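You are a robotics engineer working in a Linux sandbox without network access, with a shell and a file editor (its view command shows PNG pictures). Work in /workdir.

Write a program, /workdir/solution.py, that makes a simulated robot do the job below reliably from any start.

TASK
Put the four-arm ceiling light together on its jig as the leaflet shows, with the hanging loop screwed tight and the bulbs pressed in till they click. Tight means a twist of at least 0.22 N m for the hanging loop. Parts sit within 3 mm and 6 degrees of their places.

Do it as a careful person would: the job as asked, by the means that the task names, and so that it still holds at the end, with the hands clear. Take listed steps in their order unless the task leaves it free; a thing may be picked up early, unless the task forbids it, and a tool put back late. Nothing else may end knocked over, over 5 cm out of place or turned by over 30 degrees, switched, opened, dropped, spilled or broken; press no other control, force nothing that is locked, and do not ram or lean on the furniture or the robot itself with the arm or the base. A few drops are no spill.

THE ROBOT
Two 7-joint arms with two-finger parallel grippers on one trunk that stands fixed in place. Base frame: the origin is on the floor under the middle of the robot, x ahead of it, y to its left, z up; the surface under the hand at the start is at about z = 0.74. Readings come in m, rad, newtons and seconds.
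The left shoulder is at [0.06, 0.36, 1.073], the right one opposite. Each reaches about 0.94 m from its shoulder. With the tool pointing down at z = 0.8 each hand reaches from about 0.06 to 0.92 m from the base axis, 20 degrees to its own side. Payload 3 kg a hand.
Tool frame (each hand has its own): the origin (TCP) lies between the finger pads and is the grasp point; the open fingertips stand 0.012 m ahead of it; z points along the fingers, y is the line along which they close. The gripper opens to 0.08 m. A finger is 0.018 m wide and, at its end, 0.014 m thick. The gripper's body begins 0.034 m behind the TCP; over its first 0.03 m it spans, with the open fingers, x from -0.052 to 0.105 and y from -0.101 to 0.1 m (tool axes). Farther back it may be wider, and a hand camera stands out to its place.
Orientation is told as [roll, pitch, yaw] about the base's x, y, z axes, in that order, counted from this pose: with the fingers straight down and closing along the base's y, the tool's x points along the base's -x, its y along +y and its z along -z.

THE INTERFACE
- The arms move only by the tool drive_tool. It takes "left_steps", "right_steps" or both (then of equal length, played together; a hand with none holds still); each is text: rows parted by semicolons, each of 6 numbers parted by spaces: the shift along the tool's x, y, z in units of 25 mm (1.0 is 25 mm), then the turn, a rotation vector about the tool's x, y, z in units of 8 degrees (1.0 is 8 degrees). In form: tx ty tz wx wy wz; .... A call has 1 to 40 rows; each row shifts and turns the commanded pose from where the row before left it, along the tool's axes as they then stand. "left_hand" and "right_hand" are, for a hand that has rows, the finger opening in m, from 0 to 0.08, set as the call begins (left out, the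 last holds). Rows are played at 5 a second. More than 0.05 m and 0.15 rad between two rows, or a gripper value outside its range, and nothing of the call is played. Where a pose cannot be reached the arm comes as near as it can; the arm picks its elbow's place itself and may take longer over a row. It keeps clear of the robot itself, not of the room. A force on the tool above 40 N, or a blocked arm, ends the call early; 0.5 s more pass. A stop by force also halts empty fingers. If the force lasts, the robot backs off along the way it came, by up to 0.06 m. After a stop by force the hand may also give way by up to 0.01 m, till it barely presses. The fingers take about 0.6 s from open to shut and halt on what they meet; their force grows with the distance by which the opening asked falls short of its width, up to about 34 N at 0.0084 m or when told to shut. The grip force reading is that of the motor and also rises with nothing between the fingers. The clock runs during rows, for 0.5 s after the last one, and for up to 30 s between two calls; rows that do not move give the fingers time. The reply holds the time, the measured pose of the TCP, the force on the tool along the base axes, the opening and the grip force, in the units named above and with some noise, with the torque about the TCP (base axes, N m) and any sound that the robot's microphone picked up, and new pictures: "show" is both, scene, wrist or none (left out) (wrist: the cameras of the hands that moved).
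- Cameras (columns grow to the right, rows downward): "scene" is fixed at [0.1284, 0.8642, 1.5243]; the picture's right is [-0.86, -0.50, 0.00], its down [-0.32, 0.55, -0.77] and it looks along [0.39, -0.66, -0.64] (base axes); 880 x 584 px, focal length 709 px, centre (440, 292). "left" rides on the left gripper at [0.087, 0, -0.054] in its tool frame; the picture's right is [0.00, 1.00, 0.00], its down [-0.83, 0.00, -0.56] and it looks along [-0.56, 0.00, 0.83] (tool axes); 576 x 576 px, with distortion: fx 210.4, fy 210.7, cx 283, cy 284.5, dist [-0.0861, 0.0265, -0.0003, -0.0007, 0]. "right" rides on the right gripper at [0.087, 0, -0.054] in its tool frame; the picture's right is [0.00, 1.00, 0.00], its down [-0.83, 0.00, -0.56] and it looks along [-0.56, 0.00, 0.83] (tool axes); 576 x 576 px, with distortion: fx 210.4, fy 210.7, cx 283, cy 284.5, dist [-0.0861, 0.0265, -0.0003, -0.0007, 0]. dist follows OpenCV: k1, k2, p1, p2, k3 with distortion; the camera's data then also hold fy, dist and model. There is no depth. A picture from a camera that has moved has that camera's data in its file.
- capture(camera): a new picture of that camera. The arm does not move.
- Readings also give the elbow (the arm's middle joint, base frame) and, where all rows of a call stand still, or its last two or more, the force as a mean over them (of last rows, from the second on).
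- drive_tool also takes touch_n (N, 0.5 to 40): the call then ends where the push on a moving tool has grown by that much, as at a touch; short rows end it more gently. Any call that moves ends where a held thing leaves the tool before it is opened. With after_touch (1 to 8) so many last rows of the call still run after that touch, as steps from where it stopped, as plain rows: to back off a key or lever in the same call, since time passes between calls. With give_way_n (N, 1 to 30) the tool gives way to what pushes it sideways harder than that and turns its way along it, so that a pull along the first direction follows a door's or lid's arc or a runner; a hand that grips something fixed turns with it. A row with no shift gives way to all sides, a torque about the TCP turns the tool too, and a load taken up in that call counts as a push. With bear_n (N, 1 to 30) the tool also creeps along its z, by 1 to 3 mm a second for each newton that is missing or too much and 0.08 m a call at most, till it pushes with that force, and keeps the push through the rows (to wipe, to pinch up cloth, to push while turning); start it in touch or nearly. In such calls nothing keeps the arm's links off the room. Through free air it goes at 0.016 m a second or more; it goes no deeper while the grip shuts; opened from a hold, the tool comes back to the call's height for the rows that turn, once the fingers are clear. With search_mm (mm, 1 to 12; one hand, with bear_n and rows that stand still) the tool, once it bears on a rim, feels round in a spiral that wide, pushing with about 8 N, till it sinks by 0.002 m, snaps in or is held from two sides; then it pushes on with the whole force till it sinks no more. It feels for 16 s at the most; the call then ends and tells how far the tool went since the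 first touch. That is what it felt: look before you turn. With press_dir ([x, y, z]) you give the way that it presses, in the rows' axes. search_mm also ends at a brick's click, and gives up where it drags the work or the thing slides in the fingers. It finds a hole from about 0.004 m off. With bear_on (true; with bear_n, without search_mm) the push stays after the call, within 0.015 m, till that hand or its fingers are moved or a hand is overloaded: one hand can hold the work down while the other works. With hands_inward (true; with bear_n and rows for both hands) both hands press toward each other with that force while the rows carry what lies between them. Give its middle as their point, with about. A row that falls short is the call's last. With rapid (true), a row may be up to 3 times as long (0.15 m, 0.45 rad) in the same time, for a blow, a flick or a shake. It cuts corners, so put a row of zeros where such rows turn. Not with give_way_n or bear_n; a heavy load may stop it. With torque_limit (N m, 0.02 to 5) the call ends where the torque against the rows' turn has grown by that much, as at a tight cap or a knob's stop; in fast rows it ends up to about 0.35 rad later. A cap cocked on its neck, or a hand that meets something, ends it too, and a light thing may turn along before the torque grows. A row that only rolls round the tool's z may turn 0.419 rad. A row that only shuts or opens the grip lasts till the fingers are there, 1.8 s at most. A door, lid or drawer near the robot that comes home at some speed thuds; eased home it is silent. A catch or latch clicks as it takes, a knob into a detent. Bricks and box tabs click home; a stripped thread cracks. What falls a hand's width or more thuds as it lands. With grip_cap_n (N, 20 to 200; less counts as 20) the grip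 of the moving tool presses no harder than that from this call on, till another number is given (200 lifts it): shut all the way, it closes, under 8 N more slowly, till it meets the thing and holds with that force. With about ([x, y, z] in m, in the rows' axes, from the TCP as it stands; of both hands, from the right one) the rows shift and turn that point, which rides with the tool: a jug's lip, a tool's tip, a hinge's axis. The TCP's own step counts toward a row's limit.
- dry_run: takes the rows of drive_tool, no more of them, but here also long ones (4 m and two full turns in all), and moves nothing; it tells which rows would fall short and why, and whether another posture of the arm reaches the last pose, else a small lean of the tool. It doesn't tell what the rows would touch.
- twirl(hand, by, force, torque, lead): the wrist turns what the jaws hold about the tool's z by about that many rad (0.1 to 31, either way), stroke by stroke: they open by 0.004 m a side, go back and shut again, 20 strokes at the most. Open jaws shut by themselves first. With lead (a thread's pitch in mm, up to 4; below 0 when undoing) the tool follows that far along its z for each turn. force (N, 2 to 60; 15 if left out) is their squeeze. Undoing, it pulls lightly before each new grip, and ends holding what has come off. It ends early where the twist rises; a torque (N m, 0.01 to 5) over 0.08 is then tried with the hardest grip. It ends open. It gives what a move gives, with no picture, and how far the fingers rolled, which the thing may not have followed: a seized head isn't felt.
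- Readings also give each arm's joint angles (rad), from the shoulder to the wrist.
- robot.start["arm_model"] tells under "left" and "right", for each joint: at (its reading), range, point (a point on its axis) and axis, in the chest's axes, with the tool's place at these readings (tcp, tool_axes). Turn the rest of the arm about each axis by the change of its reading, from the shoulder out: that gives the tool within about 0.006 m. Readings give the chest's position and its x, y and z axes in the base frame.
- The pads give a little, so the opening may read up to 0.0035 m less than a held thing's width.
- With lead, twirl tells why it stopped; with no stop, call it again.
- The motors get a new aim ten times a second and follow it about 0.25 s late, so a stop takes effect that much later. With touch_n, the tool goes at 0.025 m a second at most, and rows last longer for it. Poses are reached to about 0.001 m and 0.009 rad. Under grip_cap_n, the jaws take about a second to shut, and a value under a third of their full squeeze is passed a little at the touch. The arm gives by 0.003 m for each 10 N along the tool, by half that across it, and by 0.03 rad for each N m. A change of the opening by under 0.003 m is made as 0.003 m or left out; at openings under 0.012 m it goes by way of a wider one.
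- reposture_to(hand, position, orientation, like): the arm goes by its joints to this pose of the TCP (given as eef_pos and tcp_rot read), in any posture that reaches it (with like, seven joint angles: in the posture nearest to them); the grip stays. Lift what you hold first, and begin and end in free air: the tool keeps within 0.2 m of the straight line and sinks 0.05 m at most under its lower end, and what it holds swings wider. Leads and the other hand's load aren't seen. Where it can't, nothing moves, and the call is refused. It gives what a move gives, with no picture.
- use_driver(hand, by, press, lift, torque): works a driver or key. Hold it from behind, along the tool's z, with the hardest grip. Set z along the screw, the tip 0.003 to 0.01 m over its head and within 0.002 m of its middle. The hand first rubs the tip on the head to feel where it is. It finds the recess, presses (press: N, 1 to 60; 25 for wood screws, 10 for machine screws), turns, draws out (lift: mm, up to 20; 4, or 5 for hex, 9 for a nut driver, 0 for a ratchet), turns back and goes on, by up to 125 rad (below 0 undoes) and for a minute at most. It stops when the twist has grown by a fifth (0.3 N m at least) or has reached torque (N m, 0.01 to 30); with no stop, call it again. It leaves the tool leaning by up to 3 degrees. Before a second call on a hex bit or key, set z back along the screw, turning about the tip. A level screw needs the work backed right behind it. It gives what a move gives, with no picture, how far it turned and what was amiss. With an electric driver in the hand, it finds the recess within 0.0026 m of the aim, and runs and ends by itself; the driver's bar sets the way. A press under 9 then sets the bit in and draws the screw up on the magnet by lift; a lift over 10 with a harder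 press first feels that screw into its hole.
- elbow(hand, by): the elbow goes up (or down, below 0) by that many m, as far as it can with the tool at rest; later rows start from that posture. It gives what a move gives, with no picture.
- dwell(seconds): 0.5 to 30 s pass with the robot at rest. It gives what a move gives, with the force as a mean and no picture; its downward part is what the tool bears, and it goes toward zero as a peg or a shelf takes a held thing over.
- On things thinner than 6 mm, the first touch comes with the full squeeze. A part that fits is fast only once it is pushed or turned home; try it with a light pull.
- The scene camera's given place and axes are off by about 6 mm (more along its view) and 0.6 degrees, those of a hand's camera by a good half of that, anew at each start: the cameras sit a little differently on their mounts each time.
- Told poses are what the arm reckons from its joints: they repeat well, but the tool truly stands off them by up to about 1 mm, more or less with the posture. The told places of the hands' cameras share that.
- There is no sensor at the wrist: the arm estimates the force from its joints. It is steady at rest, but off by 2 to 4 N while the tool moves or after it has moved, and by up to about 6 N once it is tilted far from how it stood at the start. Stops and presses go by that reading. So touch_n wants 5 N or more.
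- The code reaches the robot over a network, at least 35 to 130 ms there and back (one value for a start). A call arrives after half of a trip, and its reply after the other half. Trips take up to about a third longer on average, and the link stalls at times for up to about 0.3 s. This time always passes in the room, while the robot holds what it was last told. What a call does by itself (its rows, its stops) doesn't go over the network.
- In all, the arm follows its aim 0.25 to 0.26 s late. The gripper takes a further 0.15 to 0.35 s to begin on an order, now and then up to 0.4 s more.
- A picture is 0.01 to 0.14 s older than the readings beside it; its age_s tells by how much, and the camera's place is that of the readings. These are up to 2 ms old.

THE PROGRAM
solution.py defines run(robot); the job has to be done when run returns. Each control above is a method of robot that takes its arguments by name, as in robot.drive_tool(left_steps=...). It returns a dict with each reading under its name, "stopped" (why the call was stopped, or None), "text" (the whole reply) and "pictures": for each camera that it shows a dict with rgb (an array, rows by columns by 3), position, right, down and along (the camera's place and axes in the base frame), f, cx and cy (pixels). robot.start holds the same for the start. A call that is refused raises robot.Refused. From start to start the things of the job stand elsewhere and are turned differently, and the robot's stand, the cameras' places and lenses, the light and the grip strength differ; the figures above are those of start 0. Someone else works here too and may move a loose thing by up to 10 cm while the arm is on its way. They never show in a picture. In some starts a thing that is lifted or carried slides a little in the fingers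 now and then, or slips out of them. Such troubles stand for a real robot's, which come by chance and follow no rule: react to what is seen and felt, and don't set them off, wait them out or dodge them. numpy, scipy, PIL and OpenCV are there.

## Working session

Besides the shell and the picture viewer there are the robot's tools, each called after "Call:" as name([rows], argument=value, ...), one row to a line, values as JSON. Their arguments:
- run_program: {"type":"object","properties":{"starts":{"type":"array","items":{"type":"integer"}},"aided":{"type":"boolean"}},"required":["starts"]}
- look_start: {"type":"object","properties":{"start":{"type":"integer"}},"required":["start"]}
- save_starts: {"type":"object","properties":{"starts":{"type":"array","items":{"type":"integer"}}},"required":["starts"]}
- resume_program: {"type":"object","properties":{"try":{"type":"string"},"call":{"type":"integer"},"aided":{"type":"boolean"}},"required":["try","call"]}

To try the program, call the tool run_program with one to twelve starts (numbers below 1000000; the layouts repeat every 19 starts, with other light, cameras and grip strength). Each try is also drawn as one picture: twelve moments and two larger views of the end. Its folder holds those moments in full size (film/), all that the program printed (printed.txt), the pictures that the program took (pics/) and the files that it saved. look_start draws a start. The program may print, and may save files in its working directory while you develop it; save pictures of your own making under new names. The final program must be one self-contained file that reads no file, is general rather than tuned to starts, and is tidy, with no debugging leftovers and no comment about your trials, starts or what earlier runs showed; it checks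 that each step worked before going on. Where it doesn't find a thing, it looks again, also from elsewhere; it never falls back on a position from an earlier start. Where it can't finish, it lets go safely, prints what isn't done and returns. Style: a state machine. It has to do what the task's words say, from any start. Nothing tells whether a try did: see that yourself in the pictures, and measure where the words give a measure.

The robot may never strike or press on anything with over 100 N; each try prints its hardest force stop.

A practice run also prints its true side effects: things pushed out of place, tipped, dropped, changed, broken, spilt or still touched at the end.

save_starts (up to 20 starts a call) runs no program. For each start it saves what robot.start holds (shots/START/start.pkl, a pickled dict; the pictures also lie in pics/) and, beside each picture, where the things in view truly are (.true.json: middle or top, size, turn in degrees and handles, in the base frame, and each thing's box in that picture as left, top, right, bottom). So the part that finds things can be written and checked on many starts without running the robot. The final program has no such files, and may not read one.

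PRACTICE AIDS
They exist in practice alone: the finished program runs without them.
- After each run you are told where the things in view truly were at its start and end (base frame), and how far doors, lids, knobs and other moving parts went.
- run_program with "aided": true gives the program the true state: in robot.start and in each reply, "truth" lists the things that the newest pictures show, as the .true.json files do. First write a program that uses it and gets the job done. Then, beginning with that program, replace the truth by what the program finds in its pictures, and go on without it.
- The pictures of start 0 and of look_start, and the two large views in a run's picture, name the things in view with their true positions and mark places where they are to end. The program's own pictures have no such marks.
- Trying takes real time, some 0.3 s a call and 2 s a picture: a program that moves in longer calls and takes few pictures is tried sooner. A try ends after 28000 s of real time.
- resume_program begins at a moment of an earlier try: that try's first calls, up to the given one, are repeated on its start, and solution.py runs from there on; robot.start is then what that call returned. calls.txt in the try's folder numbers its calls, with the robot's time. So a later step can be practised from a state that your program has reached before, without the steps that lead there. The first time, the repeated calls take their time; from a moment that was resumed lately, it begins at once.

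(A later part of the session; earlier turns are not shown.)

```bash
cd /workdir && cat src/c_parts.py src/f_find.py
```

```text
# --------------------------------------------------- drawings of the parts

LINE = "line"
BRASS, BLACK, PALE, WOOD = range(4)
QUARTERS = [k * math.pi / 2 for k in range(4)]

JIG = Shape(
    Lathe(BRASS, (0, 25), (38, 25), (38, 58.8, LINE), (3.9, 58.8), (3.9, 155.2, LINE), (0, 155.2)),
    Lathe(WOOD, (0, 0), (46, 0), (46, 25, LINE), (0, 25)),
    *[Block(WOOD, (101, -14, -1), (129, 14, 35), a) for a in QUARTERS],
    *[Block(WOOD, (0, -14, -1), (105, 14, 9), a) for a in QUARTERS],
    cuts=[Block(BRASS, (13.9, -5.1, 48), (38, 5.1, 58.8), a) for a in QUARTERS]
    + [Block(BRASS, (14.2, -4.8, 48.3), (40, 4.8, 60), a) for a in QUARTERS])

RACK = Shape(Block(WOOD, (-45, -45, -1), (45, 45, 15)),
             *[Block(BLACK, (23.5, 23.5, 10), (32.5, 32.5, 15.1), a) for a in QUARTERS])

SLEEVE = Shape(Lathe(WOOD, (19, 0), (28, 0), (28, 144), (25, 150), (20, 150, LINE), (19, 149)),
               Lathe(BLACK, (0, 0), (19.5, 0), (19.5, 149), (0, 149)))

ARM = Shape(
    Block(BRASS, (-100.5, -4.5, 13.2), (0, 4.5, 24.2)),
    Block(BRASS, (-100.5, -4.5, 0), (-88.6, 4.5, 14)),
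    Lathe(BRASS, (0, 0), (10.7, 0, LINE), (6, 6), (8.8, 10), (8.8, 23), (12.9, 26), (12.9, 29, LINE), (0, 29)),
    Lathe(BLACK, (0, 28), (8.45, 28), (8.45, 73.8), (7.3, 75), (6.1, 75, LINE), (5.4, 73.5), (5.4, 63), (0, 63)))

COLUMN = Shape(
    Lathe(BRASS, (4.4, 0), (38, 0), (38, 3, LINE), (14, 11), (8.5, 16), (11.5, 20), (15.8, 32), (16.8, 42),
          (12.5, 56), (8.2, 70), (12, 79), (12, 85, LINE), (4.4, 85, LINE)))

LOOP = Shape(
    Lathe(BRASS, (0, 12), (4.3, 12), (4.3, 0, LINE), (10.45, 0, LINE), (10.45, 13, LINE), (6.5, 18.8), (0, 18.8)),
    Ring(BRASS, 31.7, 13.5, 2.6))

DISH = Shape(
    Lathe(PALE, (9.15, 0, LINE), (18, 0), (28.7, 6), (28.7, 14.3, LINE), (26, 14.3, LINE), (25.5, 8), (17, 4),
          (9.15, 4, LINE)))

TUBE = Shape(Lathe(PALE, (9.4, 0, LINE), (11.75, 0, LINE), (11.75, 41.2, LINE), (9.4, 41.2, LINE)))

BULB = Shape(
    Lathe(PALE, (0, 0), (4.7, 0, LINE), (4.7, 13.5), (0, 13.5)),
    Lathe(PALE, (0, 12.5), (5.4, 12.5), (10.3, 17.5), (12.4, 24), (12.3, 31), (9.7, 43), (5.7, 52), (1.7, 58),
          (0, 58.5)))

SOCKET_RADIUS = 115 * MM    # from the rod to a socket of the finished light
POST_TOP = 35 * MM          # heights on the jig, over the bench
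HUB_TOP = 59 * MM
ROD_TIP = 155 * MM
COLUMN_TOP = 85 * MM        # over its own foot
CUP_TOP = 29 * MM           # heights on an arm, over its foot
DISH_FLOOR = 33 * MM
BULB_FOOT = 64.5 * MM
BULB_TIP = 58.5 * MM        # over its own foot
THREAD = 6.5 * MM           # how far over its seat the loop rests before it is screwed down
PITCH = 1 * MM
# How far over its seat each part enters it.
ENTRY = {ARM: 24 * MM, COLUMN: 96 * MM, LOOP: 4.5 * MM, DISH: 46 * MM, TUBE: 42 * MM, BULB: 10.5 * MM}


FINGER = np.array([(12, 9, 0, 14.3), (-6, 9, 0, 14.5), (-7, 9, 7, 15), (-22, 10.3, 14, 26), (-35, 10.5, 13, 26.5)]) * MM


def finger_sections(opening):
    """Corners of the cross-sections of both fingers, tip first, in the tool frame."""
    return np.array([[[(front * half, side * (opening / 2 + y), z)
                       for front, y in ((1, inner), (1, outer), (-1, outer), (-1, inner))]
                      for z, half, inner, outer in FINGER] for side in (-1, 1)])


# ----------------------------------------------------------------- finding

LAYERS = np.array([3, 8, 13, 19, 26, 33, 40, 52, 66, 146]) * MM
GRID = 3 * MM
HINT = 0.32     # the share of its outline from which a match is worth a closer look


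class Rest:
    """One way in which a shape rests on the bench.

    tilt, roll: degrees by which its axis leans from the vertical, and by which it is turned about that axis.
    period: the turn about the vertical after which it looks the same (0 if it is round).
    spins: turns about the vertical that its colours alone cannot tell apart.
    lowest: the height from which its colour stands out against the bench.
    slack: how freely its height and slope may vary, as when it is propped on something.
    sure: the share of its outline that the pictures must show."""

    def __init__(self, shape, tilt=0, roll=0, period=360, spins=(0,), lowest=0.0, slack=None, sure=0.45):
        self.shape, self.period, self.spins, self.sure = shape, period * DEG, spins, sure
        self.slack = float(tilt != 0) if slack is None else slack
        self.place = pose(rotation=turn(X * tilt * DEG) @ turn(Z * roll * DEG))
        corner = apply(self.place, shape.points)[:, 2].min() if tilt else 0
        self.place[:3, 3] = np.r_[-apply(self.place, shape.middle)[:2], -corner]
        self.probes = self.pick_probes(LAYERS[LAYERS > lowest])

    def pick_probes(self, layers):
        """For each of its colours, points on the layers that should have it and points that should not."""
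        ticks = np.arange(-self.shape.radius - 9 * MM, self.shape.radius + 9 * MM, 2 * MM)
        points = np.stack(np.meshgrid(ticks, ticks, layers), -1).reshape(-1, 3)
        own = apply(inverse(self.place), points)
        away = self.shape.distance(own)
        plan = apply(self.place, self.shape.points[self.shape.colours != WOOD])[:, :2]
        aside = cKDTree(plan).query(points[:, :2])[0] > 3.5 * MM
        chance, probes = np.random.default_rng(0), []
        for colour in {solid.colour for solid in self.shape.solids} - {WOOD}:
            near = np.min([s.distance(own) for s in self.shape.solids if s.colour == colour], 0)
            inside = points[(near < -0.6 * MM) & (away > -8 * MM) & (away < 0)]
            outside = points[aside & (near > 4 * MM) & (near < 10 * MM)]
            probes.append((colour, *[chance.permutation(p)[:60] for p in (inside, outside)]))
        return probes

    def at(self, spot, yaw):
        return pose(np.r_[spot[:2], BENCH], turn(Z * yaw)) @ self.place

    def ways(self, place, off, slack=1.0):
        """The ways in which a pose of this rest may be wrong, if it is known to about off."""
        middle, slack = apply(place, self.shape.middle), slack * self.slack
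        ways = shifts(X * off, Y * off)
        if self.period:
            ways += turns(middle, Z * off / self.shape.radius)
        if slack:
            level_axes = [unit(np.cross(Z, place[:3, 2]))] if abs(place[2, 2]) < 0.7 else [X, Y]
            ways += shifts(Z * slack * MM) + turns(middle, *np.array(level_axes) * slack * 4 * DEG)
            ways += turns(middle, place[:3, 2] * slack ** 2 * 2 * DEG) if self.shape in (ARM, LOOP) else []
        return ways


class Thing:
    """A thing of known shape where it was last seen."""

    def __init__(self, rest, place, score=0.0):
        self.rest, self.shape, self.place, self.score = rest, rest.shape, place, score
        self.set_aside = 0      # how often it has been put down elsewhere

    @property
    def middle(self):
        return apply(self.place, self.shape.middle)

    @property
    def sure(self):
        return self.score > self.rest.sure

    def overlaps(self, other, share, gap=2 * MM):
        if np.linalg.norm(self.middle - other.middle) > self.shape.radius + other.shape.radius:
            return False
        return any(np.mean(b.shape.distance(apply(inverse(b.place) @ a.place, a.shape.points)) < gap) > share
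                   for a, b in ((self, other), (other, self)))

    def floats(self, others):
        """Whether nothing would hold it up where it is."""
        high = apply(self.place, self.shape.points)[:, 2].min() > BENCH + 0.025
        return high and not any(self.overlaps(other, 0, 4 * MM) for other in others)


def agreement(views, depths, low, high, heights, cell):
    """Layer by layer over a grid: the mean colours of the views that see each point, and their weight."""
    grid = np.stack(np.meshgrid(*[np.arange(a, b, cell) for a, b in zip(low, high)], [0], indexing="ij"), -1)
    grid = grid[:, :, 0].astype(np.float32)
    for height in heights:
        grid[..., 2] = BENCH + height
        total, weights = np.zeros((*grid.shape[:2], 4), np.float32), np.zeros(grid.shape[:2], np.float32)
        for view, depth in zip(views, depths):
            bounds = np.clip((view.eye[:2, None] + [-0.6, 0.6] - np.c_[low]) / cell, 0, None).astype(int)
            area = slice(*bounds[0]), slice(*bounds[1])
            uv, offset = view.project(grid[area]), grid[area] - view.eye.astype(np.float32)
            square = np.einsum("ijk,ijk->ij", offset, offset)
            weight = (sample(depth, uv, cv2.INTER_NEAREST) ** 2 > square) / (1 + (square / 0.2) ** 4)
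            total[area] += sample(view.colours, uv) * weight[..., None]
            weights[area] += weight
        yield total / (weights[..., None] + 0.02), weights


class Layers:
    """The colours that the views agree on over a part of the bench, apart from the known things."""

    RIM = 48    # cells added round the grid

    def __init__(self, views, low, high, known):
        self.low = np.array(low)
        agreed, striking = [], []
        for mean, weights in agreement(views, [view.free_depth(known) for view in views], low, high, LAYERS, GRID):
            mean = cv2.copyMakeBorder(mean[..., :3], *[self.RIM] * 4, cv2.BORDER_REPLICATE)
            agreed.append(np.uint8(mean))
            striking.append(np.uint8(mean - 0.8 * cv2.blur(mean, (41, 41)) > 70))
        self.agreed, self.striking = (np.moveaxis(maps, -1, 0).copy() for maps in (agreed, striking))
        self.size = weights.shape

    def matches(self, rest):
        """The poses at which a resting shape suits the colours, each with its score."""
        best, best_yaw = np.zeros(self.size), np.zeros(self.size)
        for yaw in np.arange(0, rest.period, 5 * MM / rest.shape.radius) if rest.period else [0.0]:
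            likely = True
            for colour, inside, _ in rest.probes:
                hits = sum(self.striking[colour, k, i:i + self.size[0], j:j + self.size[1]]
                           for k, i, j in self.steps(inside[:10], yaw))
                likely = likely & (hits >= 5)
            cells = np.nonzero(likely)
            score = np.min([self.mean(colour, inside, cells, yaw) - 0.8 * self.mean(colour, outside, cells, yaw)
                            for colour, inside, outside in rest.probes], 0)
            best_yaw[cells] = np.where(score > best[cells], yaw, best_yaw[cells])
            best[cells] = np.maximum(best[cells], score)
        peaks = np.argwhere((best == ndimage.maximum_filter(best, 11)) & (best > 0.28))
        return [(rest.at(self.low + cell * GRID, best_yaw[tuple(cell)]), best[tuple(cell)]) for cell in peaks]

    def steps(self, points, yaw):
        across = np.rint(points @ turn(Z * yaw)[:2].T / GRID).astype(int) + self.RIM
        return np.c_[np.searchsorted(LAYERS, points[:, 2]), across]

    def mean(self, colour, points, cells, yaw):
        k, i, j = self.steps(points, yaw).T
        return self.agreed[colour, k, cells[0][:, None] + i, cells[1][:, None] + j].mean(1) / 255


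def within(point, low, high):
    return np.all((low < point[:2]) & (point[:2] < high))


def best_views(views, point, count=5):
    """The nearest views that show a point."""
    showing = [view for view in views if view.shows(view.project(point[None]))[0]]
    return sorted(showing, key=lambda view: np.linalg.norm(view.eye - point))[:count]


def around(things, middle, reach=0.2):
    return [(t.shape, t.place) for t in things if np.linalg.norm(t.middle - middle) < reach]


def verify(thing, views, known):
    """Fits a thing to the nearest views, starting from several headings, and scores how well they show it.

    It takes two views.  Of four or more the worst is left out, for something unknown may stand in its way."""
    near, others = best_views(views, thing.middle), around(known, thing.middle)

    def fitted(place, count):
        return measure(thing.shape, place, near[:count], thing.rest.ways(place, 3 * MM), others)

    count = 2 if len(thing.rest.spins) > 2 else 4
    tries = [fitted(turned_about(thing.place, Z * spin * DEG, thing.middle), count) for spin in thing.rest.spins]
    place, support = max(tries, key=lambda fit: fit[1])
    if support > 0.25:
        thing.place, _ = fitted(place, len(near))
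        outlines = [Outline(thing.shape, thing.place, [view], others) for view in near]
        shares = sorted((outline.support(), len(outline.levers)) for outline in outlines if len(outline.levers) >= 12)
        if len(shares) > 1:
            supports, sizes = zip(*shares[len(shares) > 3:])
            thing.score = np.average(supports, weights=sizes)


def find(views, wanted, low, high, known=()):
    """Looks between two corners of the bench for so many things of each shape, beside the known ones.

    Returns the things that it is sure of, and those that the views only hint at."""
    layers, found, hints = None, [], []
    for rest in RESTS:
        missing = wanted.get(rest.shape, 0) - sum(thing.shape is rest.shape for thing in found)
        misses = 0
        if missing > 0 and (layers is None or found and rest.shape is LOOP):
            layers = Layers(views, low, high, [*known, *found])
        for place, _ in sorted(layers.matches(rest) if missing > 0 else [], key=lambda match: -match[1]):
            thing, others = Thing(rest, place), [*known, *found]
            if any(thing.overlaps(other, 0.3) for other in others):
                continue
            verify(thing, views, others)
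            if thing.score > HINT and not any(thing.overlaps(other, 0.08) for other in others):
                (found if thing.sure else hints).append(thing)
            missing, misses = missing - (thing in found), misses + (thing not in found)
            if missing == 0 or misses == 10:
                break
    return found, hints


def tumbled_poses(views, shape, spot, known):
    """Poses in any attitude near a spot that suit the colours of a shape, each with its score."""
    colours, reach = np.unique(shape.colours), 1.5 * shape.radius + 12 * MM
    corner = np.r_[spot[:2] - reach, BENCH + GRID / 2]
    layers = agreement(views, [view.free_depth(known, colours) for view in views], corner[:2], spot[:2] + reach,
                       np.arange(GRID / 2, spot[2] - BENCH + reach, GRID), GRID)
    hull = np.stack([mean + (1.8 / (weights + 0.02))[..., None] for mean, weights in layers], 2) / 255
    hull, probes = np.pad(hull, [(1, 1)] * 3 + [(0, 0)]), volume_probes(shape)
    rim = shape.points[ConvexHull(shape.points).vertices][::4] - shape.middle

    def scores(rotations, middles):
        def mean(colour, points):
            cells = (points @ rotations.transpose(0, 2, 1) + middles[:, None] - corner) / GRID + 1.5
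            cells = np.clip(cells.astype(int), 0, np.array(hull.shape[:3]) - 1)
            return hull[cells[..., 0], cells[..., 1], cells[..., 2], colour].mean(1)

        lowest = (rotations[:, 2] @ rim.T).min(1) + middles[:, 2] - BENCH
        fits = [mean(colour, inside) - 0.7 * mean(colour, outside) for colour, inside, outside in probes]
        return (np.min(fits, 0) + np.mean(fits, 0)) / 2 - 60 * np.maximum(-lowest, 0) - 6 * np.clip(lowest, 0, 0.01)

    chance = np.random.default_rng(0)
    rotations = Rotation.random(5000, random_state=0).as_matrix()
    anchors = chance.choice(probes[0][1], len(rotations))
    middles = spot + 5 * MM * chance.standard_normal((len(rotations), 3)) - np.einsum("nij,nj->ni", rotations, anchors)
    best = np.argsort(-scores(rotations, middles))[:40]
    for scatter in (1, 0.8, 0.6, 0.4, 0.3, 0.2):
        steps = scatter * chance.standard_normal((40, 50, 6)) * (np.arange(50) > 0)[:, None]
        swings = Rotation.from_rotvec(steps[..., :3].reshape(-1, 3) * 15 * DEG).as_matrix()
        rotations = swings @ np.repeat(rotations[best], 50, 0)
        middles = np.repeat(middles[best], 50, 0) + steps[..., 3:].reshape(-1, 3) * 4 * MM
        score = scores(rotations, middles)
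        best = score.reshape(40, 50).argmax(1) + 50 * np.arange(40)
    return [(pose(middles[k] - rotations[k] @ shape.middle, rotations[k]), score[k]) for k in best]


@functools.lru_cache
def volume_probes(shape):
    """For each colour of a shape, points about its middle that should have it and points that should not."""
    points = shape.middle + np.random.default_rng(0).uniform(-1, 1, (200000, 3)) * (shape.radius + 9 * MM)
    away, probes = shape.distance(points), []
    for colour in np.unique(shape.colours):
        near = np.min([solid.distance(points) for solid in shape.solids if solid.colour == colour], 0)
        inside, outside = points[(near < -0.5 * MM) & (near > -4 * MM)], points[(away > 4 * MM) & (near < 9 * MM)]
        probes.append((colour, inside[:90] - shape.middle, outside[:110] - shape.middle))
    return probes


def blotches(views, shape, low, high, known):
    """Points in space that stand out in the main colour of a shape, beside the known things."""
    colours, heights = np.unique(shape.colours), np.arange(5, 165, 10) * MM
    layers = agreement(views, [view.free_depth(known, colours) for view in views], low, high, heights, GRID)
    maps = [mean[..., colours[0]] * weights ** 2 / (weights ** 2 + 1) for mean, weights in layers]
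    contrast = np.array([blur(layer, 1.3) - blur(layer, 12) for layer in maps])
    top = contrast.max(0)
    peaks = np.argwhere((top == ndimage.maximum_filter(top, 15)) & (top > 45))
    return [np.r_[low + cell * GRID, BENCH + heights[contrast[:, cell[0], cell[1]].argmax()]]
            for cell in sorted(peaks, key=lambda cell: -top[tuple(cell)])]


def find_tumbled(views, shape, low, high, known, perches):
    """Looks for a part that has fallen and may lie on or lean against anything, or hang aslant at one of the perches.

    Returns the best match or None."""
    found = tumbled_near(views, shape, blotches(views, shape, low, high, known)[:10], known)
    found += tumbled_near(views, shape, [spot for spot in perches if within(spot, low, high)], known)
    return max(found, key=lambda thing: thing.score, default=None)


def tumbled_near(views, shape, spots, known):
    """The matches for a part in any attitude near some spots."""
    matches = []
    for spot in spots:
        if len(near := best_views(views, spot, 6)) > 1:
            matches += tumbled_poses(near, shape, spot, known)
    tried, found = [], []
    for place, score in sorted(matches, key=lambda match: -match[1]):
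        place = right_way_up(shape, place)
        axes = [1, 2] if shape is ARM else [2]
        if score < 0.2 or len(tried) == 14:
            break
        if all(np.abs(place - other)[:3, axes].max() > 0.3 or apart(place[:3, 3], other[:3, 3]) > 0.012 for other in tried):
            tried.append(place)
            thing = Thing(TUMBLED[shape], place)
            verify(thing, views, known)
            if thing.score > HINT and not thing.floats(known) and not any(thing.overlaps(other, 0.3) for other in known):
                found.append(thing)
    return found


def right_way_up(shape, place):
    """The same solid in the same place: a round one with its x level, a tube with its higher end as its top."""
    if shape not in ROUND:
        return place
    axis = place[:3, 2] * (-1 if shape is TUBE and place[2, 2] < 0 else 1)
    rotation = turn(Z * (heading(axis) + math.pi / 2)) @ turn(X * angle_between(Z, axis))
    return pose(apply(place, shape.middle) - rotation @ shape.middle, rotation)


ROUND = (COLUMN, DISH, TUBE, BULB)
RESTS = [Rest(JIG, period=0.1, spins=range(0, 90, 9), lowest=45 * MM, sure=0.36), Rest(RACK, period=90, sure=0.48),
         Rest(SLEEVE, period=0, lowest=0.1, sure=0.36),
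         Rest(ARM), Rest(COLUMN, period=0), Rest(LOOP, 103, spins=range(0, 360, 30)), Rest(DISH, period=0, sure=0.42),
         Rest(BULB, 93, spins=(0, 180), sure=0.47), Rest(TUBE, period=0, lowest=35 * MM),
         Rest(LOOP, 87, spins=range(0, 360, 30), slack=2), Rest(BULB, 90, spins=(0, 180), slack=3, sure=0.47),
         Rest(ARM, 90, 4.8), Rest(ARM, -90, -4.8), Rest(COLUMN, 107.5), Rest(TUBE, 90, period=180),
         Rest(DISH, 180, period=0)]
UPRIGHT = {shape: Rest(shape, period=360 * (shape not in ROUND)) for shape in (ARM, LOOP, *ROUND)}
TUMBLED = {shape: Rest(shape, 90, slack=2) for shape in UPRIGHT}


def resting(shape, place):
    """The rest and pose into which a shape settles when it is let go on the bench at about this pose."""
    rest = max((rest for rest in RESTS if rest.shape is shape and rest.slack <= 1),
               key=lambda rest: 2 * rest.place[2, 2] * place[2, 2] + (shape is ARM) * rest.place[2, 1] * place[2, 1]
               - rest.place[2, 2] ** 2)
    axis = 0 if abs(rest.place[2, 2]) > 0.7 else 2
    return rest, rest.at(apply(place, shape.middle), heading(place[:3, axis]) - heading(rest.place[:3, axis]))
```

```bash
cd /workdir && cat src/j_bench.py src/i_plan.py
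```

```text
# --------------------------------------------------------------- the bench

NAMES = {ARM: "arm", COLUMN: "column", LOOP: "hanging loop", DISH: "dish", TUBE: "candle tube", BULB: "bulb"}
ORDER = list(NAMES)
WANTED = {JIG: 1, RACK: 1, SLEEVE: 1, ARM: 4, COLUMN: 1, LOOP: 1, DISH: 4, TUBE: 4, BULB: 4}
EASY = 3.0      # a move of this cost is made without looking for a better way
SHOWN = 0.33    # the share of its outline by which a thing is seen to be where it was
HARD = 6.0      # over this cost, neighbours are moved to make room
PERCHES = np.array([level(angle) * 8 * MM for angle in QUARTERS])    # where a loop may hang aslant on the rod


class Seat:
    """The place of one part on the light.  It rests on the part of another seat, or on the jig."""

    def __init__(self, jig, shape, offset, under=None):
        self.jig, self.shape, self.offset, self.under = jig, shape, offset, under
        self.part = None
        self.fast = False   # whether its bulb has clicked, or its loop is tight

    @property
    def place(self):
        return self.jig.place @ self.offset

    def turned_like(self, place, other):
        """A place of this seat with the heading of another pose, where the seat leaves that free."""
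        return place if self.shape is ARM else pose(place[:3, 3], turn(Z * heading(other[:3, 0])))


class Bench:
    """All that is known of the bench: fixtures, loose parts and the light so far."""

    def __init__(self, jig):
        self.jig, self.things = jig, [jig]
        self.clutter = self.bare = None
        self.hints = []             # matches for missing parts that want a closer look
        self.open_to_the_end = []   # parts that the light will not shut in
        arms = [Seat(self.jig, ARM, pose(level(a) * SOCKET_RADIUS + Z * POST_TOP, turn(Z * a))) for a in QUARTERS]
        column = Seat(self.jig, COLUMN, pose(Z * HUB_TOP))
        self.loop_seat = Seat(self.jig, LOOP, pose(Z * (HUB_TOP + COLUMN_TOP + THREAD)), column)
        self.seats = [*arms, column, self.loop_seat]
        for shape, height in ((DISH, CUP_TOP), (TUBE, DISH_FLOOR), (BULB, BULB_FOOT)):
            self.seats += [Seat(self.jig, shape, arm.offset @ pose(Z * height), arm) for arm in arms]

    def loose(self, *shapes):
        fitted = [seat.part for seat in self.seats]
        return [thing for thing in self.things if thing.shape in (shapes or ORDER) and thing not in fitted]

    def open_seats(self, *shapes):
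        return [seat for seat in self.seats if seat.part is None and seat.shape in (shapes or ORDER)]

    def unclicked(self):
        return [seat for seat in self.seats if seat.shape is BULB and seat.part and not seat.fast]

    def missing(self):
        counts = {shape: count - sum(thing.shape is shape for thing in self.things) for shape, count in WANTED.items()}
        return {shape: count for shape, count in counts.items() if count > 0}

    def missing_parts(self):
        return [shape for shape in self.missing() if shape in ORDER]

    def forget(self, thing):
        self.things.remove(thing)
        for seat in self.seats:
            seat.part = None if seat.part is thing else seat.part

    def support(self, thing, views, ways):
        """Fits a thing to the views, which moves it only if they show it.  None if it is out of their sight."""
        others = around([other for other in self.things if other is not thing], thing.middle)
        in_sight = Outline(thing.shape, thing.place, views, others).levers
        if len(in_sight) < 25:
            return None
        place, support = measure(thing.shape, thing.place, views, ways, others)
        if support > SHOWN:
            thing.place = place
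        return support

    def recheck(self, views, things):
        """Forgets those of the things that are no longer where the views should show them, and returns them."""
        gone = []
        for thing in things:
            near = best_views(views, thing.middle, 3)
            support = self.support(thing, near, thing.rest.ways(thing.place, 2 * MM))
            if support is not None and support < SHOWN:
                gone.append(thing)
        for thing in gone:
            self.forget(thing)
        return gone

    def sits(self, thing, seat, place, views):
        """Whether the views show a part at its place on a seat.  If so, the seat is taken."""
        ways = shifts(X * 0.6 * MM, Y * 0.6 * MM, Z * 2 * MM) + turns(place[:3, 3], X * DEG, Y * DEG)
        ways += turns(place[:3, 3], Z * (8 if thing.shape is LOOP else 0.5) * DEG)
        thing.rest, thing.place = UPRIGHT[thing.shape], place
        support = self.support(thing, views, ways)
        if support is None or support < SHOWN or np.linalg.norm((thing.place - place)[:3, 3]) > 3 * MM:
            return False
        seat.part = thing
        return True

    def update(self, views, low, high):
        """Brings what is known between two corners of the bench up to date.

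        A fitted part that is not seen keeps its seat unless it turns up elsewhere."""
        fitted = {seat: seat.part for seat in self.seats if seat.part}
        self.recheck(views, [thing for thing in self.things[1:] if within(thing.middle, low, high)])
        found, hints = find(views, self.missing(), low, high, self.things)
        self.things += found
        for shape in self.missing_parts():
            perches = apply(self.loop_seat.place, LOOP.middle + PERCHES) if shape is LOOP else []
            while shape in self.missing() and (thing := find_tumbled(views, shape, low, high, self.things, perches)):
                if not thing.sure:
                    hints.append(thing)
                    break
                self.things.append(thing)
                found.append(thing)
        for thing in found:
            self.adopt(thing, views)
        for seat, part in fitted.items():
            if seat.part is None and seat.shape in self.missing():
                seat.part = part
                self.things.append(part)
        self.hints = sorted(hints + self.hints, key=lambda hint: -hint.score)

    def next_hint(self, searched):
        """Where the likeliest match for a missing part lies that has not been searched yet, or None."""
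        spots = [hint.middle for hint in self.hints if hint.shape in self.missing_parts()]
        return next((spot for spot in spots if all(apart(spot, other) > 0.06 for other in searched)), None)

    def trust_hints(self):
        """Takes the best matches for the missing parts, since no look has given better ones."""
        for hint in self.hints:
            if hint.shape in self.missing_parts() and not any(hint.overlaps(other, 0.3) for other in self.things):
                self.things.append(hint)

    def adopt(self, thing, views):
        """Takes a newly found thing off the map of clutter, and gives it the seat that it sits on, if any."""
        if self.clutter is not None:
            footprint = np.zeros(self.clutter.shape, np.uint8)
            footprint.reshape(-1)[cells_of(apply(thing.place, thing.shape.points))] = 1
            self.clutter = np.where(cv2.dilate(footprint, disc(6)) > 0, 0, self.clutter)
        for seat in self.open_seats(thing.shape):
            rest, place = thing.rest, thing.place
            if stands(place) and np.linalg.norm((place - seat.place)[:3, 3]) < 0.012:
                if not self.sits(thing, seat, seat.turned_like(seat.place, place), best_views(views, thing.middle, 3)):
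                    thing.rest, thing.place = rest, place

    def terrain(self, *without):
        return Terrain(self.clutter, [thing for thing in self.things if thing not in without])

    def terrain_in_turn(self, thing, *without):
        """The terrain round a part once the light has grown up to its step."""
        steps = ORDER[:ORDER.index(thing.shape) + (WANTED[thing.shape] > 1)]
        grown = self.open_seats(*steps) if steps else []
        return Terrain(self.clutter, [t for t in self.things if t is not thing and t not in without] + grown)

    def aside(self, hands, thing, away_from=None):
        bare = self.bare
        if away_from is not None:
            row, column = np.unravel_index(cells_of(away_from.middle), bare.shape)
            bare = cv2.circle(np.uint8(bare), (int(column), int(row)), round(0.15 / CELL), 0, -1) > 0
        return plan_aside(hands, thing, self.open_seats(thing.shape), self.terrain(thing), self.terrain_in_turn(thing), bare)

    def freeing_move(self, hands, thing, cost):
        """A move that sets aside a neighbour which makes a part hard or impossible to take, or None."""
        near = sorted((other for other in self.loose() if other is not thing and other.set_aside < 2),
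                      key=lambda other: np.linalg.norm(other.middle - thing.middle))
        near = [other for other in near if np.linalg.norm(other.middle - thing.middle) < 0.19]
        for gone in [[other] for other in near] + [near] * (len(near) > 1):
            freed = cheapest(takes(hands, thing, self.terrain(thing, *gone))).cost
            if freed + EASY < cost:
                move = cheapest(self.aside(hands, other, thing) for other in gone)
                if freed + move.cost + 1 < cost:
                    return move
        return None

    def aside_or_freeing(self, hands, thing):
        move = self.aside(hands, thing)
        if move.cost <= HARD:
            return move
        move = cheapest([move, plan_dragging(hands, thing, self.terrain(thing), self.bare)])
        return self.freeing_move(hands, thing, move.cost) or move

    def clearing_move(self, hands):
        """A move that takes a part out of the way before the light shuts it in, or None."""
        for thing in self.loose():
            if apart(thing.middle, self.jig.middle) > 0.3 or thing in self.open_to_the_end:
                continue
            gone = self.loose(*ORDER[:ORDER.index(thing.shape)]) if thing.shape is not ARM else []
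            later = cheapest(takes(hands, thing, self.terrain_in_turn(thing, *gone))).cost
            if later > EASY:
                move = self.aside_or_freeing(hands, thing)
                if move.cost < later + 2 * (later > HARD):
                    return move
            self.open_to_the_end.append(thing)
        return None

    def fitting_move(self, hands):
        """The best move for the step that the light has come to: it fits a part or helps to."""
        shape = self.open_seats()[0].shape
        seats, parts = self.open_seats(shape), self.loose(shape)
        direct = Move()
        for thing in parts:
            direct = cheapest([direct, plan_fitting(hands, thing, seats, self.terrain(thing))])
            if direct.cost < EASY / 2:
                break
        if direct.cost < EASY:
            return direct
        relay = cheapest(self.helping_move(hands, thing) for thing in parts if thing.set_aside < 4)
        return direct if direct.cost < relay.cost + 2 else relay

    def helping_move(self, hands, thing):
        if thing.shape is DISH and flipped(thing.place):
            move = plan_turning_over(hands, thing, self.terrain(thing), self.bare)
            if move.thing:
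                return move
        return self.aside_or_freeing(hands, thing)


# ---------------------------------------------------------------- planning

class Grip:
    """A way to hold a part, in millimetres and degrees.

    along, out, aside: where the tool stands: along the part's axis, along its x, and along the line of closing.
    skew: by how much the fingers are turned from closing square across a lying part.
    tips: how far they stay over the bench at least.
    flat: whether they must close square to the plane of a standing part.
    fits: whether the part can be put on the light like this, or only be moved."""

    def __init__(self, along, width, pitch, gap, cost, fits, out=0, aside=0, skew=0, tips=2, flat=False):
        self.point, self.width, self.aside, self.tips = np.array([out, 0, along]) * MM, width * MM, aside * MM, tips * MM
        self.pitch, self.skew, self.cost, self.fits, self.flat = pitch * DEG, skew * DEG, cost, fits, flat
        self.opening = min(self.width + 2 * gap * MM, 0.08)

    def tool(self, place, yaw):
        rotation = tool_rotation(yaw, self.pitch)
        if stands(place):
            rotation = turn(turn_onto(Z, place[:3, 2])) @ rotation
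        point = apply(place, self.point) + rotation[:, 1] * self.aside
        lowest = BENCH + self.tips - (finger_sections(self.opening)[:, 0] @ rotation[2]).min()
        return pose(np.r_[point[:2], max(point[2], lowest)], rotation)

    def tools(self, place):
        if stands(place) and not self.flat:
            return [self.tool(place, yaw) for yaw in YAWS]
        yaw = heading(place[:3, 0 if stands(place) else 2]) + self.skew
        return [self.tool(place, yaw), self.tool(place, yaw + math.pi)]

    def trouble(self, tool, thing, terrain):
        """What a pose costs over its crowding.  The fingertips must reach under the middle of a lying part."""
        under = np.inf if stands(thing.place) else apply(thing.place, self.point)[2] - BENCH - self.tips
        return 0.0 if under > 3.5 * MM else 8.0 if under > 2 * MM else np.inf

    def follow(self, tool, before, place):
        """The pose of the tool that was planned for one place of the part, for a place near it."""
        axis = 0 if stands(before) else 2
        return self.tool(place, yaw_of(tool) + heading(place[:3, axis]) - heading(before[:3, axis]))

    def backed_off(self, tool, by):
        """A pose on the way by which the hand comes."""
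        return shifted(tool, Z * by)


class Pinch(Grip):
    """The last resort for a part in any attitude: the hand comes along its own axis, from any side."""

    def __init__(self, shape, along, width, out=0, spins=range(0, 360, 15), lay=np.eye(3)):
        super().__init__(along, width, 0, 6, 7, False, out, tips=1)
        self.shape = shape
        self.rotations = lay @ np.array([tool_rotation(spin * DEG, pitch) for spin in spins for pitch in YAWS])

    def tools(self, place):
        rotations = place[:3, :3] @ self.rotations
        rotations = rotations[(rotations[:, 2, 2] < -0.5) & (np.abs(rotations[:, 2, 1]) < 0.6)]
        point = apply(place, self.point)
        tips = (rotations[:, 2] @ finger_sections(self.opening).reshape(-1, 3).T).min(1)
        raised = np.maximum(BENCH + self.tips - tips - point[2], 0)[:, None]
        on_pads = (np.abs(raised * rotations[:, 2]) < [11 * MM, 3 * MM, 11 * MM]).all(1)
        tools = [pose(origin, rotation) for origin, rotation in zip(point + Z * raised[on_pads], rotations[on_pads])]
        return np.reshape([tool for tool in tools if self.passes(inverse(tool) @ place)], (-1, 4, 4))

    def passes(self, hold):
        """Whether the open hand slides over the part without touching it."""
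        x, y, z = apply(hold, self.shape.points).T
        fingers = (np.abs(x) < 13 * MM) & (np.abs(y) > self.opening / 2 - MM) & (z < 15 * MM)
< truncated lines 288-344 >
...NG_GRIPS = {
    ARM: (grips(66, 16.9, fitting=LEANS)
          + [grip for out in (-45, -75) for grip in grips(19, 9, 3, out=out, flat=True)]),      # by the bar
    COLUMN: grips(79, 24, fitting=LEANS),
    LOOP: grips(40, 6, fitting=LEANS, flat=True),
    DISH: (grips(17, 57.4, fitting=LEANS)
           + grips(0, 57.4, 1.5, tips=10)                   # over a leg of the jig
           + mirrored(0, 4.5, 3, SLIGHT, aside=26.5, tips=10)),     # by the wall
    TUBE: grips(34, 23.5, fitting=LEANS) + grips(47, 23.5, 1.5, (0, -20, 20))}
LYING_GRIPS = {
    ARM: (grips(62, 16.9, fitting=(45,)) + mirrored(62, 24, 2, skew=25)
          + [grip for out in (-35, -55, -75) for grip in grips(18.7, 11, 2, out=out, skew=90, tips=1)]),
    COLUMN: grips(42, 33.6, 0, (*LEANS, 55), (55, 45)) + grips(80, 24, 1.5, (45,), (45,)),
    DISH: grips(10, 57.4, fitting=(45,)),
    TUBE: grips(30, 23.5, fitting=(45,)) + grips(20.6, 41.2, 1.5, skew=90),
    LOOP: (grips(8, 20.9, fitting=(45,)) + mirrored(6, 25, 1.5, skew=25)
           + grips(3, 20.9, 1) + grips(-2, 20.9, 2) + mirrored(0, 25, 2.5, skew=25)     # by the foot of its nut
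           + grips(4, 20.9, 3, tips=10) + mirrored(4, 25, 4, skew=25, tips=10)
           + grips(31.7, 32.2, 2, SLIGHT, tips=1) + mirrored(31.7, 32.2, 2, SLIGHT, skew=35, tips=1)    # by the ring
           + grips(24, 47.8, 3, skew=90, tips=1)),          # end to end
    BULB: (grips(29, 24.8, fitting=(45, 35)) + mirrored(28, 31, 1.5, skew=25) + grips(27, 24.8, 3, tips=10)
           + grips(3, 9.4, 2)                               # by the cap
           + grips(29.2, 58.5, 2.5, skew=90) + mirrored(29.2, 58.5, 4, skew=10, square=90)
           + mirrored(29.2, 73, 5, aside=7, square=90) + mirrored(29.2, 73, 5, aside=7, skew=10, square=90)
           + mirrored(29.2, 73, 5, aside=7, skew=-10, square=90))}


PINCHES = [Pinch(ARM, 66, 16.9), Pinch(ARM, 45, 16.9),
           *[Pinch(ARM, 18.7, 11, out, range(0, 360, 90), turn(Y * math.pi / 2)) for out in (-30, -50, -70)],
           Pinch(COLUMN, 79, 24), Pinch(COLUMN, 42, 33.6), Pinch(COLUMN, 1.5, 76),
           Pinch(LOOP, 7, 20.9), Pinch(LOOP, 31.7, 32.2, spins=range(0, 360, 90)),
           Pinch(DISH, 6, 57.4), Pinch(DISH, 13, 57.4),
           *[Pinch(TUBE, along, 23.5) for along in (8, 20, 33)], Pinch(BULB, 28, 24.8), Pinch(BULB, 7, 9.4)]


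def stands(place):
    return place[2, 2] > 0.7


def flipped(place):
    return place[2, 2] < -0.7


def grips_for(shape, place):
    usual = {} if flipped(place) else STANDING_GRIPS if stands(place) else LYING_GRIPS
    return usual.get(shape, []) + [pinch for pinch in PINCHES if pinch.shape is shape]


class Move:
    """A plan to take a thing with a hand and to put it at a goal: on a seat of the light, or aside.

    With a taker, the thing is handed over on the way, and that hand puts it at the goal."""

    def __init__(self, cost=np.inf, thing=None, hand=None, grip=None, tool=None, goal=None, seat=None, taker=None):
        self.cost, self.thing, self.hand, self.grip, self.tool = cost, thing, hand, grip, tool
        self.goal, self.seat, self.taker = goal, seat, taker

    @property
    def hold(self):
        """The pose of the thing in the tool frame."""
        return inverse(self.tool) @ self.thing.place


def cheapest(moves):
    return min([Move(), *moves], key=lambda move: move.cost)


def takes(hands, thing, terrain, fitting=False, enough=0.0):
    """The ways in which the hands can take a thing, the best first.

    Grips that cost more in themselves than one already found, by over enough, are left out."""
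    choice, moves = [grip for grip in grips_for(thing.shape, thing.place) if grip.fits or not fitting], []
    covered = 15 * terrain.overhangs(thing)
    for tier in sorted({int(grip.cost) for grip in choice}):
        if cheapest(moves).cost + enough < tier + covered:
            break
        batch = [(grip, np.array(grip.tools(thing.place))) for grip in choice if int(grip.cost) == tier]
        used = [grip for grip, tools in batch for _ in tools]
        costs = np.concatenate([grip.cost + crowding(tools, terrain, finger_points(grip.opening)) for grip, tools in batch])
        tools = np.vstack([tools for _, tools in batch])
        for k in np.flatnonzero(costs < np.inf):
            costs[k] += used[k].trouble(tools[k], thing, terrain)
        for hand in hands:
            totals = strain(hand, tools, terrain, costs + covered + 0.25 * hand.parked)
            moves += [Move(cost, thing, hand, grip, tool) for cost, grip, tool in zip(totals, used, tools) if cost < np.inf]
    return sorted(moves, key=lambda move: move.cost)


def distinct(moves, count):
    """The first moves that differ in their hand or in how the thing sits in it, apart from a round thing's turn."""
    chosen = []
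    for move in moves:
        axes = slice(0 if move.thing.shape is ARM else 2, 3)
        if len(chosen) < count and all(other.hand is not move.hand or np.abs(other.hold - move.hold)[:3, axes].max() > 0.1
                                       for other in chosen):
            chosen.append(move)
    return chosen


def best_seating(hand, shape, holds, seats, terrain):
    """Of all holds (with their costs), seats and turns on them the least awkward: its cost, hold, goal and seat."""
    spins = [pose(rotation=turn(Z * yaw)) for yaw in ([0] if shape is ARM else YAWS)]
    ways = [(k, seat.place @ spin, seat) for k in range(len(holds)) for seat in seats for spin in spins]
    tools = np.array([goal @ inverse(holds[k][1]) for k, goal, _ in ways])
    costs = crowding(tools, terrain, seats=np.array([goal[:3, 3] for _, goal, _ in ways]))
    costs = strain(hand, tools, terrain, costs + [holds[k][0] for k, _, _ in ways])
    return costs.min(), *ways[costs.argmin()]


def plan_fitting(hands, thing, seats, terrain):
    """The best move that takes a thing straight to one of the seats."""
    best, options = Move(), takes(hands, thing, terrain, True, 2)
    if thing.shape is ARM:
        for move in options:
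            move.cost += 2.5 * (move.hold[0, 0] > 0.55)     # its bar would be hidden behind the fingers
    options = distinct(sorted(options, key=lambda move: move.cost), 80 if thing.shape is ARM else 8)
    for hand in hands:
        own = [move for move in options if move.hand is hand and move.cost < best.cost]
        if own:
            cost, k, goal, seat = best_seating(hand, thing.shape, [(m.cost, m.hold) for m in own], seats, terrain)
            best = cheapest([best, Move(cost, thing, hand, own[k].grip, own[k].tool, goal, seat)])
    return best


def open_spots(terrain, bare, radius, middle):
    """Spots of the bare bench with room for a thing of this radius, the roomiest and nearest first."""
    room = cv2.distanceTransform(np.uint8(np.pad(bare & (terrain.top == 0), 1)), cv2.DIST_L2, 5)[1:-1, 1:-1] * CELL
    spots = MAP_LOW + np.argwhere(np.ones_like(room[::10, ::10])) * 10 * CELL
    room = room[::10, ::10].ravel() - radius
    worth = np.where(room > 0.025, np.minimum(room, 0.07) - 0.06 * np.linalg.norm(spots - middle[:2], axis=1), -np.inf)
    chosen = []
    while len(chosen) < 16 and worth.max() > -np.inf:
        chosen.append(spots[worth.argmax()])
        worth[np.linalg.norm(spots - chosen[-1], axis=1) < 0.085] = -np.inf
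    return chosen


def equal_holds(take):
    """The hold of a take; for a pinched round part those turns of it in which the fingers close along its x."""
    if not isinstance(take.grip, Pinch) or take.thing.shape not in ROUND:
        return [take.hold]
    return [take.hold @ pose(rotation=turn(Z * (heading(take.hold[1]) + half))) for half in (0, math.pi)]


def plan_aside(hands, thing, seats, terrain, later_terrain, bare):
    """The best move that sets a thing down where it can be taken later and fitted to one of the seats."""
    options, best = distinct(takes(hands, thing, terrain, enough=2), 16), Move()
    spots = open_spots(later_terrain, bare, thing.shape.radius, thing.middle) if options else []
    for rest in [rest for rest in RESTS if rest.shape is thing.shape and rest.slack <= 1 and spots]:
        places = np.array([rest.at(spot, yaw) for spot in spots for yaw in YAWS[::2]])
        if stands(thing.place) and not stands(places[0]):
            continue
        later = cost_from(hands, thing.shape, places, seats, later_terrain) + np.linalg.norm(places[:, :2, 3] - thing.middle[:2], axis=1)
        for take, hold in [(take, hold) for take in options for hold in equal_holds(take)]:
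            tools, fingers = places @ inverse(hold), finger_points(take.grip.opening)
            if take.cost + later.min() + 0.3 < best.cost and apply(tools[0], fingers)[:, 2].min() > BENCH - 0.012:
                costs = strain(take.hand, tools, terrain, take.cost + later + crowding(tools, terrain, fingers))
                goal = tools[costs.argmin()] @ take.hold
                best = cheapest([best, Move(costs.min(), thing, take.hand, take.grip, take.tool, goal)])
    return best


def plan_dragging(hands, thing, terrain, bare):
    """The best move that drags a low part to where it is easier to take."""
    drag, best, points = Drag(), Move(), apply(thing.place, thing.shape.points)
    if points[:, 2].max() > BENCH + 0.036:
        return best
    floor, fingers = Terrain(terrain.clutter, terrain.things, BENCH + 0.04), finger_points(0)
    tools, costs = drag.tools(points)
    costs += drag.cost + 5 * (1 + tools[:, 2, 2])
    starts = costs + crowding(tools, terrain, fingers)
    starts = np.min([strain(hand, tools, terrain, starts) for hand in hands], 0)
    likely = [k for k in np.argsort(starts)[:60] if starts[k] < np.inf]
    for shift in [level(yaw) * length for length in (0.06, 0.03) for yaw in YAWS if likely]:
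        swept = points + np.linspace(unit(shift) * 6 * MM, shift, 8)[:, None] + Z * 3 * MM
        if floor.room(swept).min() < 0 or not bare.ravel()[cells_of(thing.middle + shift)]:
            continue
        ways = [np.array([shifted(tool, shift * share - Z * 3 * MM) for tool in tools[likely]]) for share in (0, 0.5, 1)]
        rolling = 0 if stands(thing.place) else 5 * abs(np.cross(unit(shift), thing.place[:3, 2])[2])
        totals = np.max([crowding(way, terrain, fingers) for way in ways], 0) + costs[likely] + rolling
        totals = np.array([np.maximum(*[strain(hand, way, terrain, totals) for way in ways[::2]]) for hand in hands])
        if totals.min() < best.cost:
            which, k = np.unravel_index(totals.argmin(), totals.shape)
            moved = Thing(thing.rest, shifted(thing.place, shift))
            cost = totals.min() + cheapest(takes(hands, moved, terrain)).cost
            best = cheapest([best, Move(cost, thing, hands[which], drag, tools[likely[k]], moved.place)])
    return best


def plan_turning_over(hands, thing, terrain, bare):
    """The best move that takes a dish from behind and lets the other hand set it down the right way up."""
    places = np.array([UPRIGHT[DISH].at(spot, yaw) for yaw in YAWS[::2]
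                       for spot in open_spots(terrain, bare, DISH.radius, thing.middle)]).reshape(-1, 4, 4)
    tools, options, best = places @ inverse(HANDED_OVER), takes(hands, thing, terrain), Move()
    for giver, taker in (hands, hands[::-1]):
        take = cheapest(move for move in options if move.hand is giver and move.hold[2, 2] > 0.98)
        if take.thing and len(places):
            costs = strain(taker, tools, terrain, take.cost + crowding(tools, terrain, finger_points(0.072)))
            best = cheapest([best, Move(costs.min(), thing, giver, take.grip, take.tool, places[costs.argmin()], taker=taker)])
    return best


HANDED_OVER = inverse(STANDING_GRIPS[DISH][0].tool(pose(Z * BENCH), 0)) @ pose(Z * BENCH)     # a dish in the taker's hand


def cost_from(hands, shape, places, seats, terrain):
    """What it would cost the better hand to fit a part from each of the places (twelve headings at each spot)."""
    if flipped(places[0]):
        return np.full(len(places), 8.0)
    grip = min(grips_for(shape, places[0]), key=lambda grip: (not grip.fits, grip.cost))
    tools = np.array([grip.tool(place, heading(place[:3, 0 if stands(place) else 2])) for place in places])
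    room = crowding(tools, terrain, finger_points(grip.opening))
    taking = np.array([strain(hand, tools, terrain, room) for hand in hands])
    if stands(places[0]):
        taking = np.repeat(taking.reshape(len(hands), -1, 12).min(2), 12, 1)
    if not grip.fits:
        return taking.min(0) + 5
    spins = [pose(rotation=turn(Z * yaw)) for yaw in (YAWS if shape is ARM and stands(places[0]) else [0])]
    holds = [(0, inverse(tools[0]) @ places[0] @ spin) for spin in spins]
    seating = np.minimum([best_seating(hand, shape, holds, seats, terrain)[0] for hand in hands], 30)
    return (taking + seating[:, None]).min(0) - max(seating.min() - 4, 0)


def viewpoints(hands, spot, terrain, count):
    """The hand that can best look at a spot from several sides, with its poses."""
    spot = np.r_[spot[:2], max(BENCH, spot[2] - 0.1)]
    tools = np.array([pose(spot + Z * height - back * level(yaw), tool_rotation(yaw))
                      for back, height in ((0.04, 0.16), (0.05, 0.23), (0.17, 0.19), (0.28, 0.24)) for yaw in YAWS])
    eyes = tools[:, :3, 3] + 0.087 * tools[:, :3, 0]
    near = crowding(tools, terrain, finger_points(0.08)) + 6 * np.linalg.norm(eyes - spot, axis=1)
    choices = []
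    for hand in hands:
        costs, chosen, total = strain(hand, tools, terrain, near), [], 0
        for _ in range(count):
            best = costs.argmin()
            chosen, total = chosen + [tools[best]] * int(costs[best] < np.inf), total + min(costs[best], 20)
            costs = costs + 3 * np.exp(-(np.linalg.norm(eyes - eyes[best], axis=1) / 0.12) ** 2)
        order = np.argsort(hand.chain.solve(chosen)[0][:, 6]) if chosen else []
        choices.append((total + 1.5 * hand.parked, hand, [chosen[k] for k in order]))
    return min(choices, key=lambda choice: choice[0])[1:]


def plan_pushing(hands, point, terrain):
    """The hand that can best press straight down on a point with the tip of one shut finger, and its pose."""
    tools = np.array([pose(point + Z * 12 * MM + level(yaw + math.pi / 2) * 7 * MM, tool_rotation(yaw)) for yaw in YAWS])
    costs = np.array([strain(hand, tools, terrain, crowding(tools, terrain) + hand.parked) for hand in hands])
    which, best = np.unravel_index(costs.argmin(), costs.shape)
    return hands[which], tools[best]


def plan_screwing(hands, ring, terrain):
    """The hand that can best turn the loop in half turns, and the yaw at which its strokes end."""
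    tools = np.array([pose(ring, tool_rotation(yaw)) for yaw in YAWS])
    choices = []
    for hand in hands:
        costs = strain(hand, tools, terrain, crowding(tools, terrain))
        for k, yaw in enumerate(YAWS):
            choices.append((np.roll(costs, 3 - k)[:17].max(), hand, yaw))
    return min(choices, key=lambda choice: choice[0])[1:]
```

```bash
cd /workdir && cat dev/rl.py dev/t43.py dev/lg.sh; cat dev/dev.sh; ls dev | head -120
```

```text
exec(open('/workdir/dev/env.py').read())
def looks(run):
    out={};d=glob.glob(f'/workdir/runs/{run}')[0];f=open(d+'/looks.pkl','rb')
    while True:
        try:r=pickle.load(f)
        except EOFError:break
        r['dir']=d;out[r['call']]=r
    pics=[p for p in sorted(glob.glob(d+'/pics/*.png'),key=lambda p:int(os.path.basename(p).split('_')[0])) if 'scene' not in p]
    pos=np.array([json.load(open(p[:-3]+'json'))['position'] for p in pics]);k=0
    for r in out.values():
        while k<len(pics) and np.abs(pos[k]-r['pic']['position']).max()>1e-6:k+=1
        r['file']=pics[k] if k<len(pics) else None;k+=1
    return out
def view_of(r):
    return View(dict(r['pic'],rgb=np.array(Image.open(r['file']).convert('RGB'))),r['tool'],r['opening'],r['mount'])
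def crop(v,point,half=0.05,size=430):
    d=np.linalg.norm(point-v.eye);uv=v.project(np.array([point]))[0];h=half*v.focal[0]/d
    z=size/2/h;M=np.array([[z,0,size/2-uv[0]*z],[0,z,size/2-uv[1]*z]])
    return Image.fromarray(cv2.warpAffine(v.rgb,M,(size,size),flags=cv2.INTER_CUBIC)).rotate(180)
def devmod():
    g=globals()
    exec(compile(open('/workdir/src/z_run.py').read(),'z_run','exec'),g)
    src=open('/workdir/dev/hooks.py').read()
    exec(src[:src.index('class Spy')].replace("open('log.txt','a')","sys.stdout"),g)
def ck(run,call):
    fs=glob.glob(f'/workdir/runs/{run}/ck/*.ck');f=max((f for f in fs if int(os.path.basename(f).split('_')[0])<=call),key=lambda f:int(os.path.basename(f).split('_')[0]))
    return load(open(f,'rb').read(),None)
devmod()
exec(open('/workdir/dev/rl.py').read())
job,state,call=ck('036_start84',347);print(state,call)
L=looks('036_start84');b=job.bench
for t in b.loose(LOOP):b.forget(t)
for m,n in ((372,412),(412,452),(372,452)):
    vs=[view_of(L[c]) for c in L if m<c<=n];c=b.jig.middle[:2]
    t0=time.process_time();t=find_tumbled(vs,LOOP,c-.17,c+.17,b.things,[b.loop_seat])
    print(len(vs),t and (t.middle*1e3,t.score,math.degrees(angle_between(t.place[:3,2],Z))),time.process_time()-t0)
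    spot=apply(b.loop_seat.place,LOOP.middle)+Z*.002
    bv=best_views(vs,spot,6);print('views',len(bv))
    if not bv:continue
    ms=sorted(tumbled_poses(bv,LOOP,spot,b.things),key=lambda m:-m[1])
    for p,s in ms[:5]:
        t=Thing(TUMBLED[LOOP],p);verify(t,vs,b.things)
        print(round(s,2),t.middle*1e3,round(t.score,2),round(math.degrees(angle_between(t.place[:3,2],Z))),t.floats(b.things))
# usage: lg.sh RUN FROM TO  (log)   |  lg.sh RUN FROM TO m (moves)
if [ -z "$4" ]; then awk -v a=$2 -v b=$3 '{c=substr($0,2,4)+0} c>=a&&c<=b' /workdir/runs/$1/log.txt | sed -e 's/  */ /g' | cut -c1-165
else awk -v a=$2 -v b=$3 '{c=substr($0,2,4)+0} c>=a&&c<=b' /workdir/runs/$1/moves.txt | sed -e 's/ q \[[^]]*\]//; s/  */ /g; s/; the commanded.*//; s/stopped in row/STOP/; s/the force on the tool changed by as much as was asked/touch/; s/drive //' | cut -c1-200; fi
cd /workdir; python dev/build.py src/z_run.py dev/hooks.py && python -c "import solution"
a.png
acc.py
b.png
both.sh
build.py
c.png
cal1.pkl
cal10.pkl
cal11.pkl
cal12.pkl
cal13.pkl
cal14.pkl
cal15.pkl
cal16.pkl
cal17.pkl
cal18.pkl
cal19.pkl
cal2.pkl
cal3.pkl
cal4.pkl
cal5.pkl
cal6.pkl
cal7.pkl
cal8.pkl
cal9.pkl
cam.py
clutter1.pkl
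clutter10.pkl
clutter11.pkl
clutter12.pkl
clutter13.pkl
clutter14.pkl
clutter15.pkl
clutter16.pkl
clutter17.pkl
clutter18.pkl
clutter19.pkl
clutter2.pkl
clutter3.pkl
clutter4.pkl
clutter5.pkl
clutter6.pkl
clutter7.pkl
clutter8.pkl
clutter9.pkl
col.pkl
dev.sh
dims.py
dr.sh
drops.py
ed.py
env.py
faults.txt
found1.pkl
found10.pkl
found11.pkl
found12.pkl
found13.pkl
found14.pkl
found15.pkl
found16.pkl
found17.pkl
found18.pkl
found19.pkl
found2.pkl
found3.pkl
found4.pkl
found5.pkl
found6.pkl
found7.pkl
found8.pkl
found9.pkl
gaps.py
hooks.py
last.py
lg.sh
lib0.py
m0.png
m1.png
m2.png
m3.png
m4.png
mont.py
o1
o2
resume.txt
rl.py
src_025
src_026
src_027
src_029
src_030
src_032
src_034
src_041
sum.py
t1.py
t10.py
t11.py
t12.py
t13.py
t14.py
t15.py
t16.py
t17.py
t18.py
t19.py
t2.py
t20.py
t21.py
t22.py
t23.py
t24.py
t25.py
t26.py
t27.py
t28.py
t29.py
t3.py
t30.py
```

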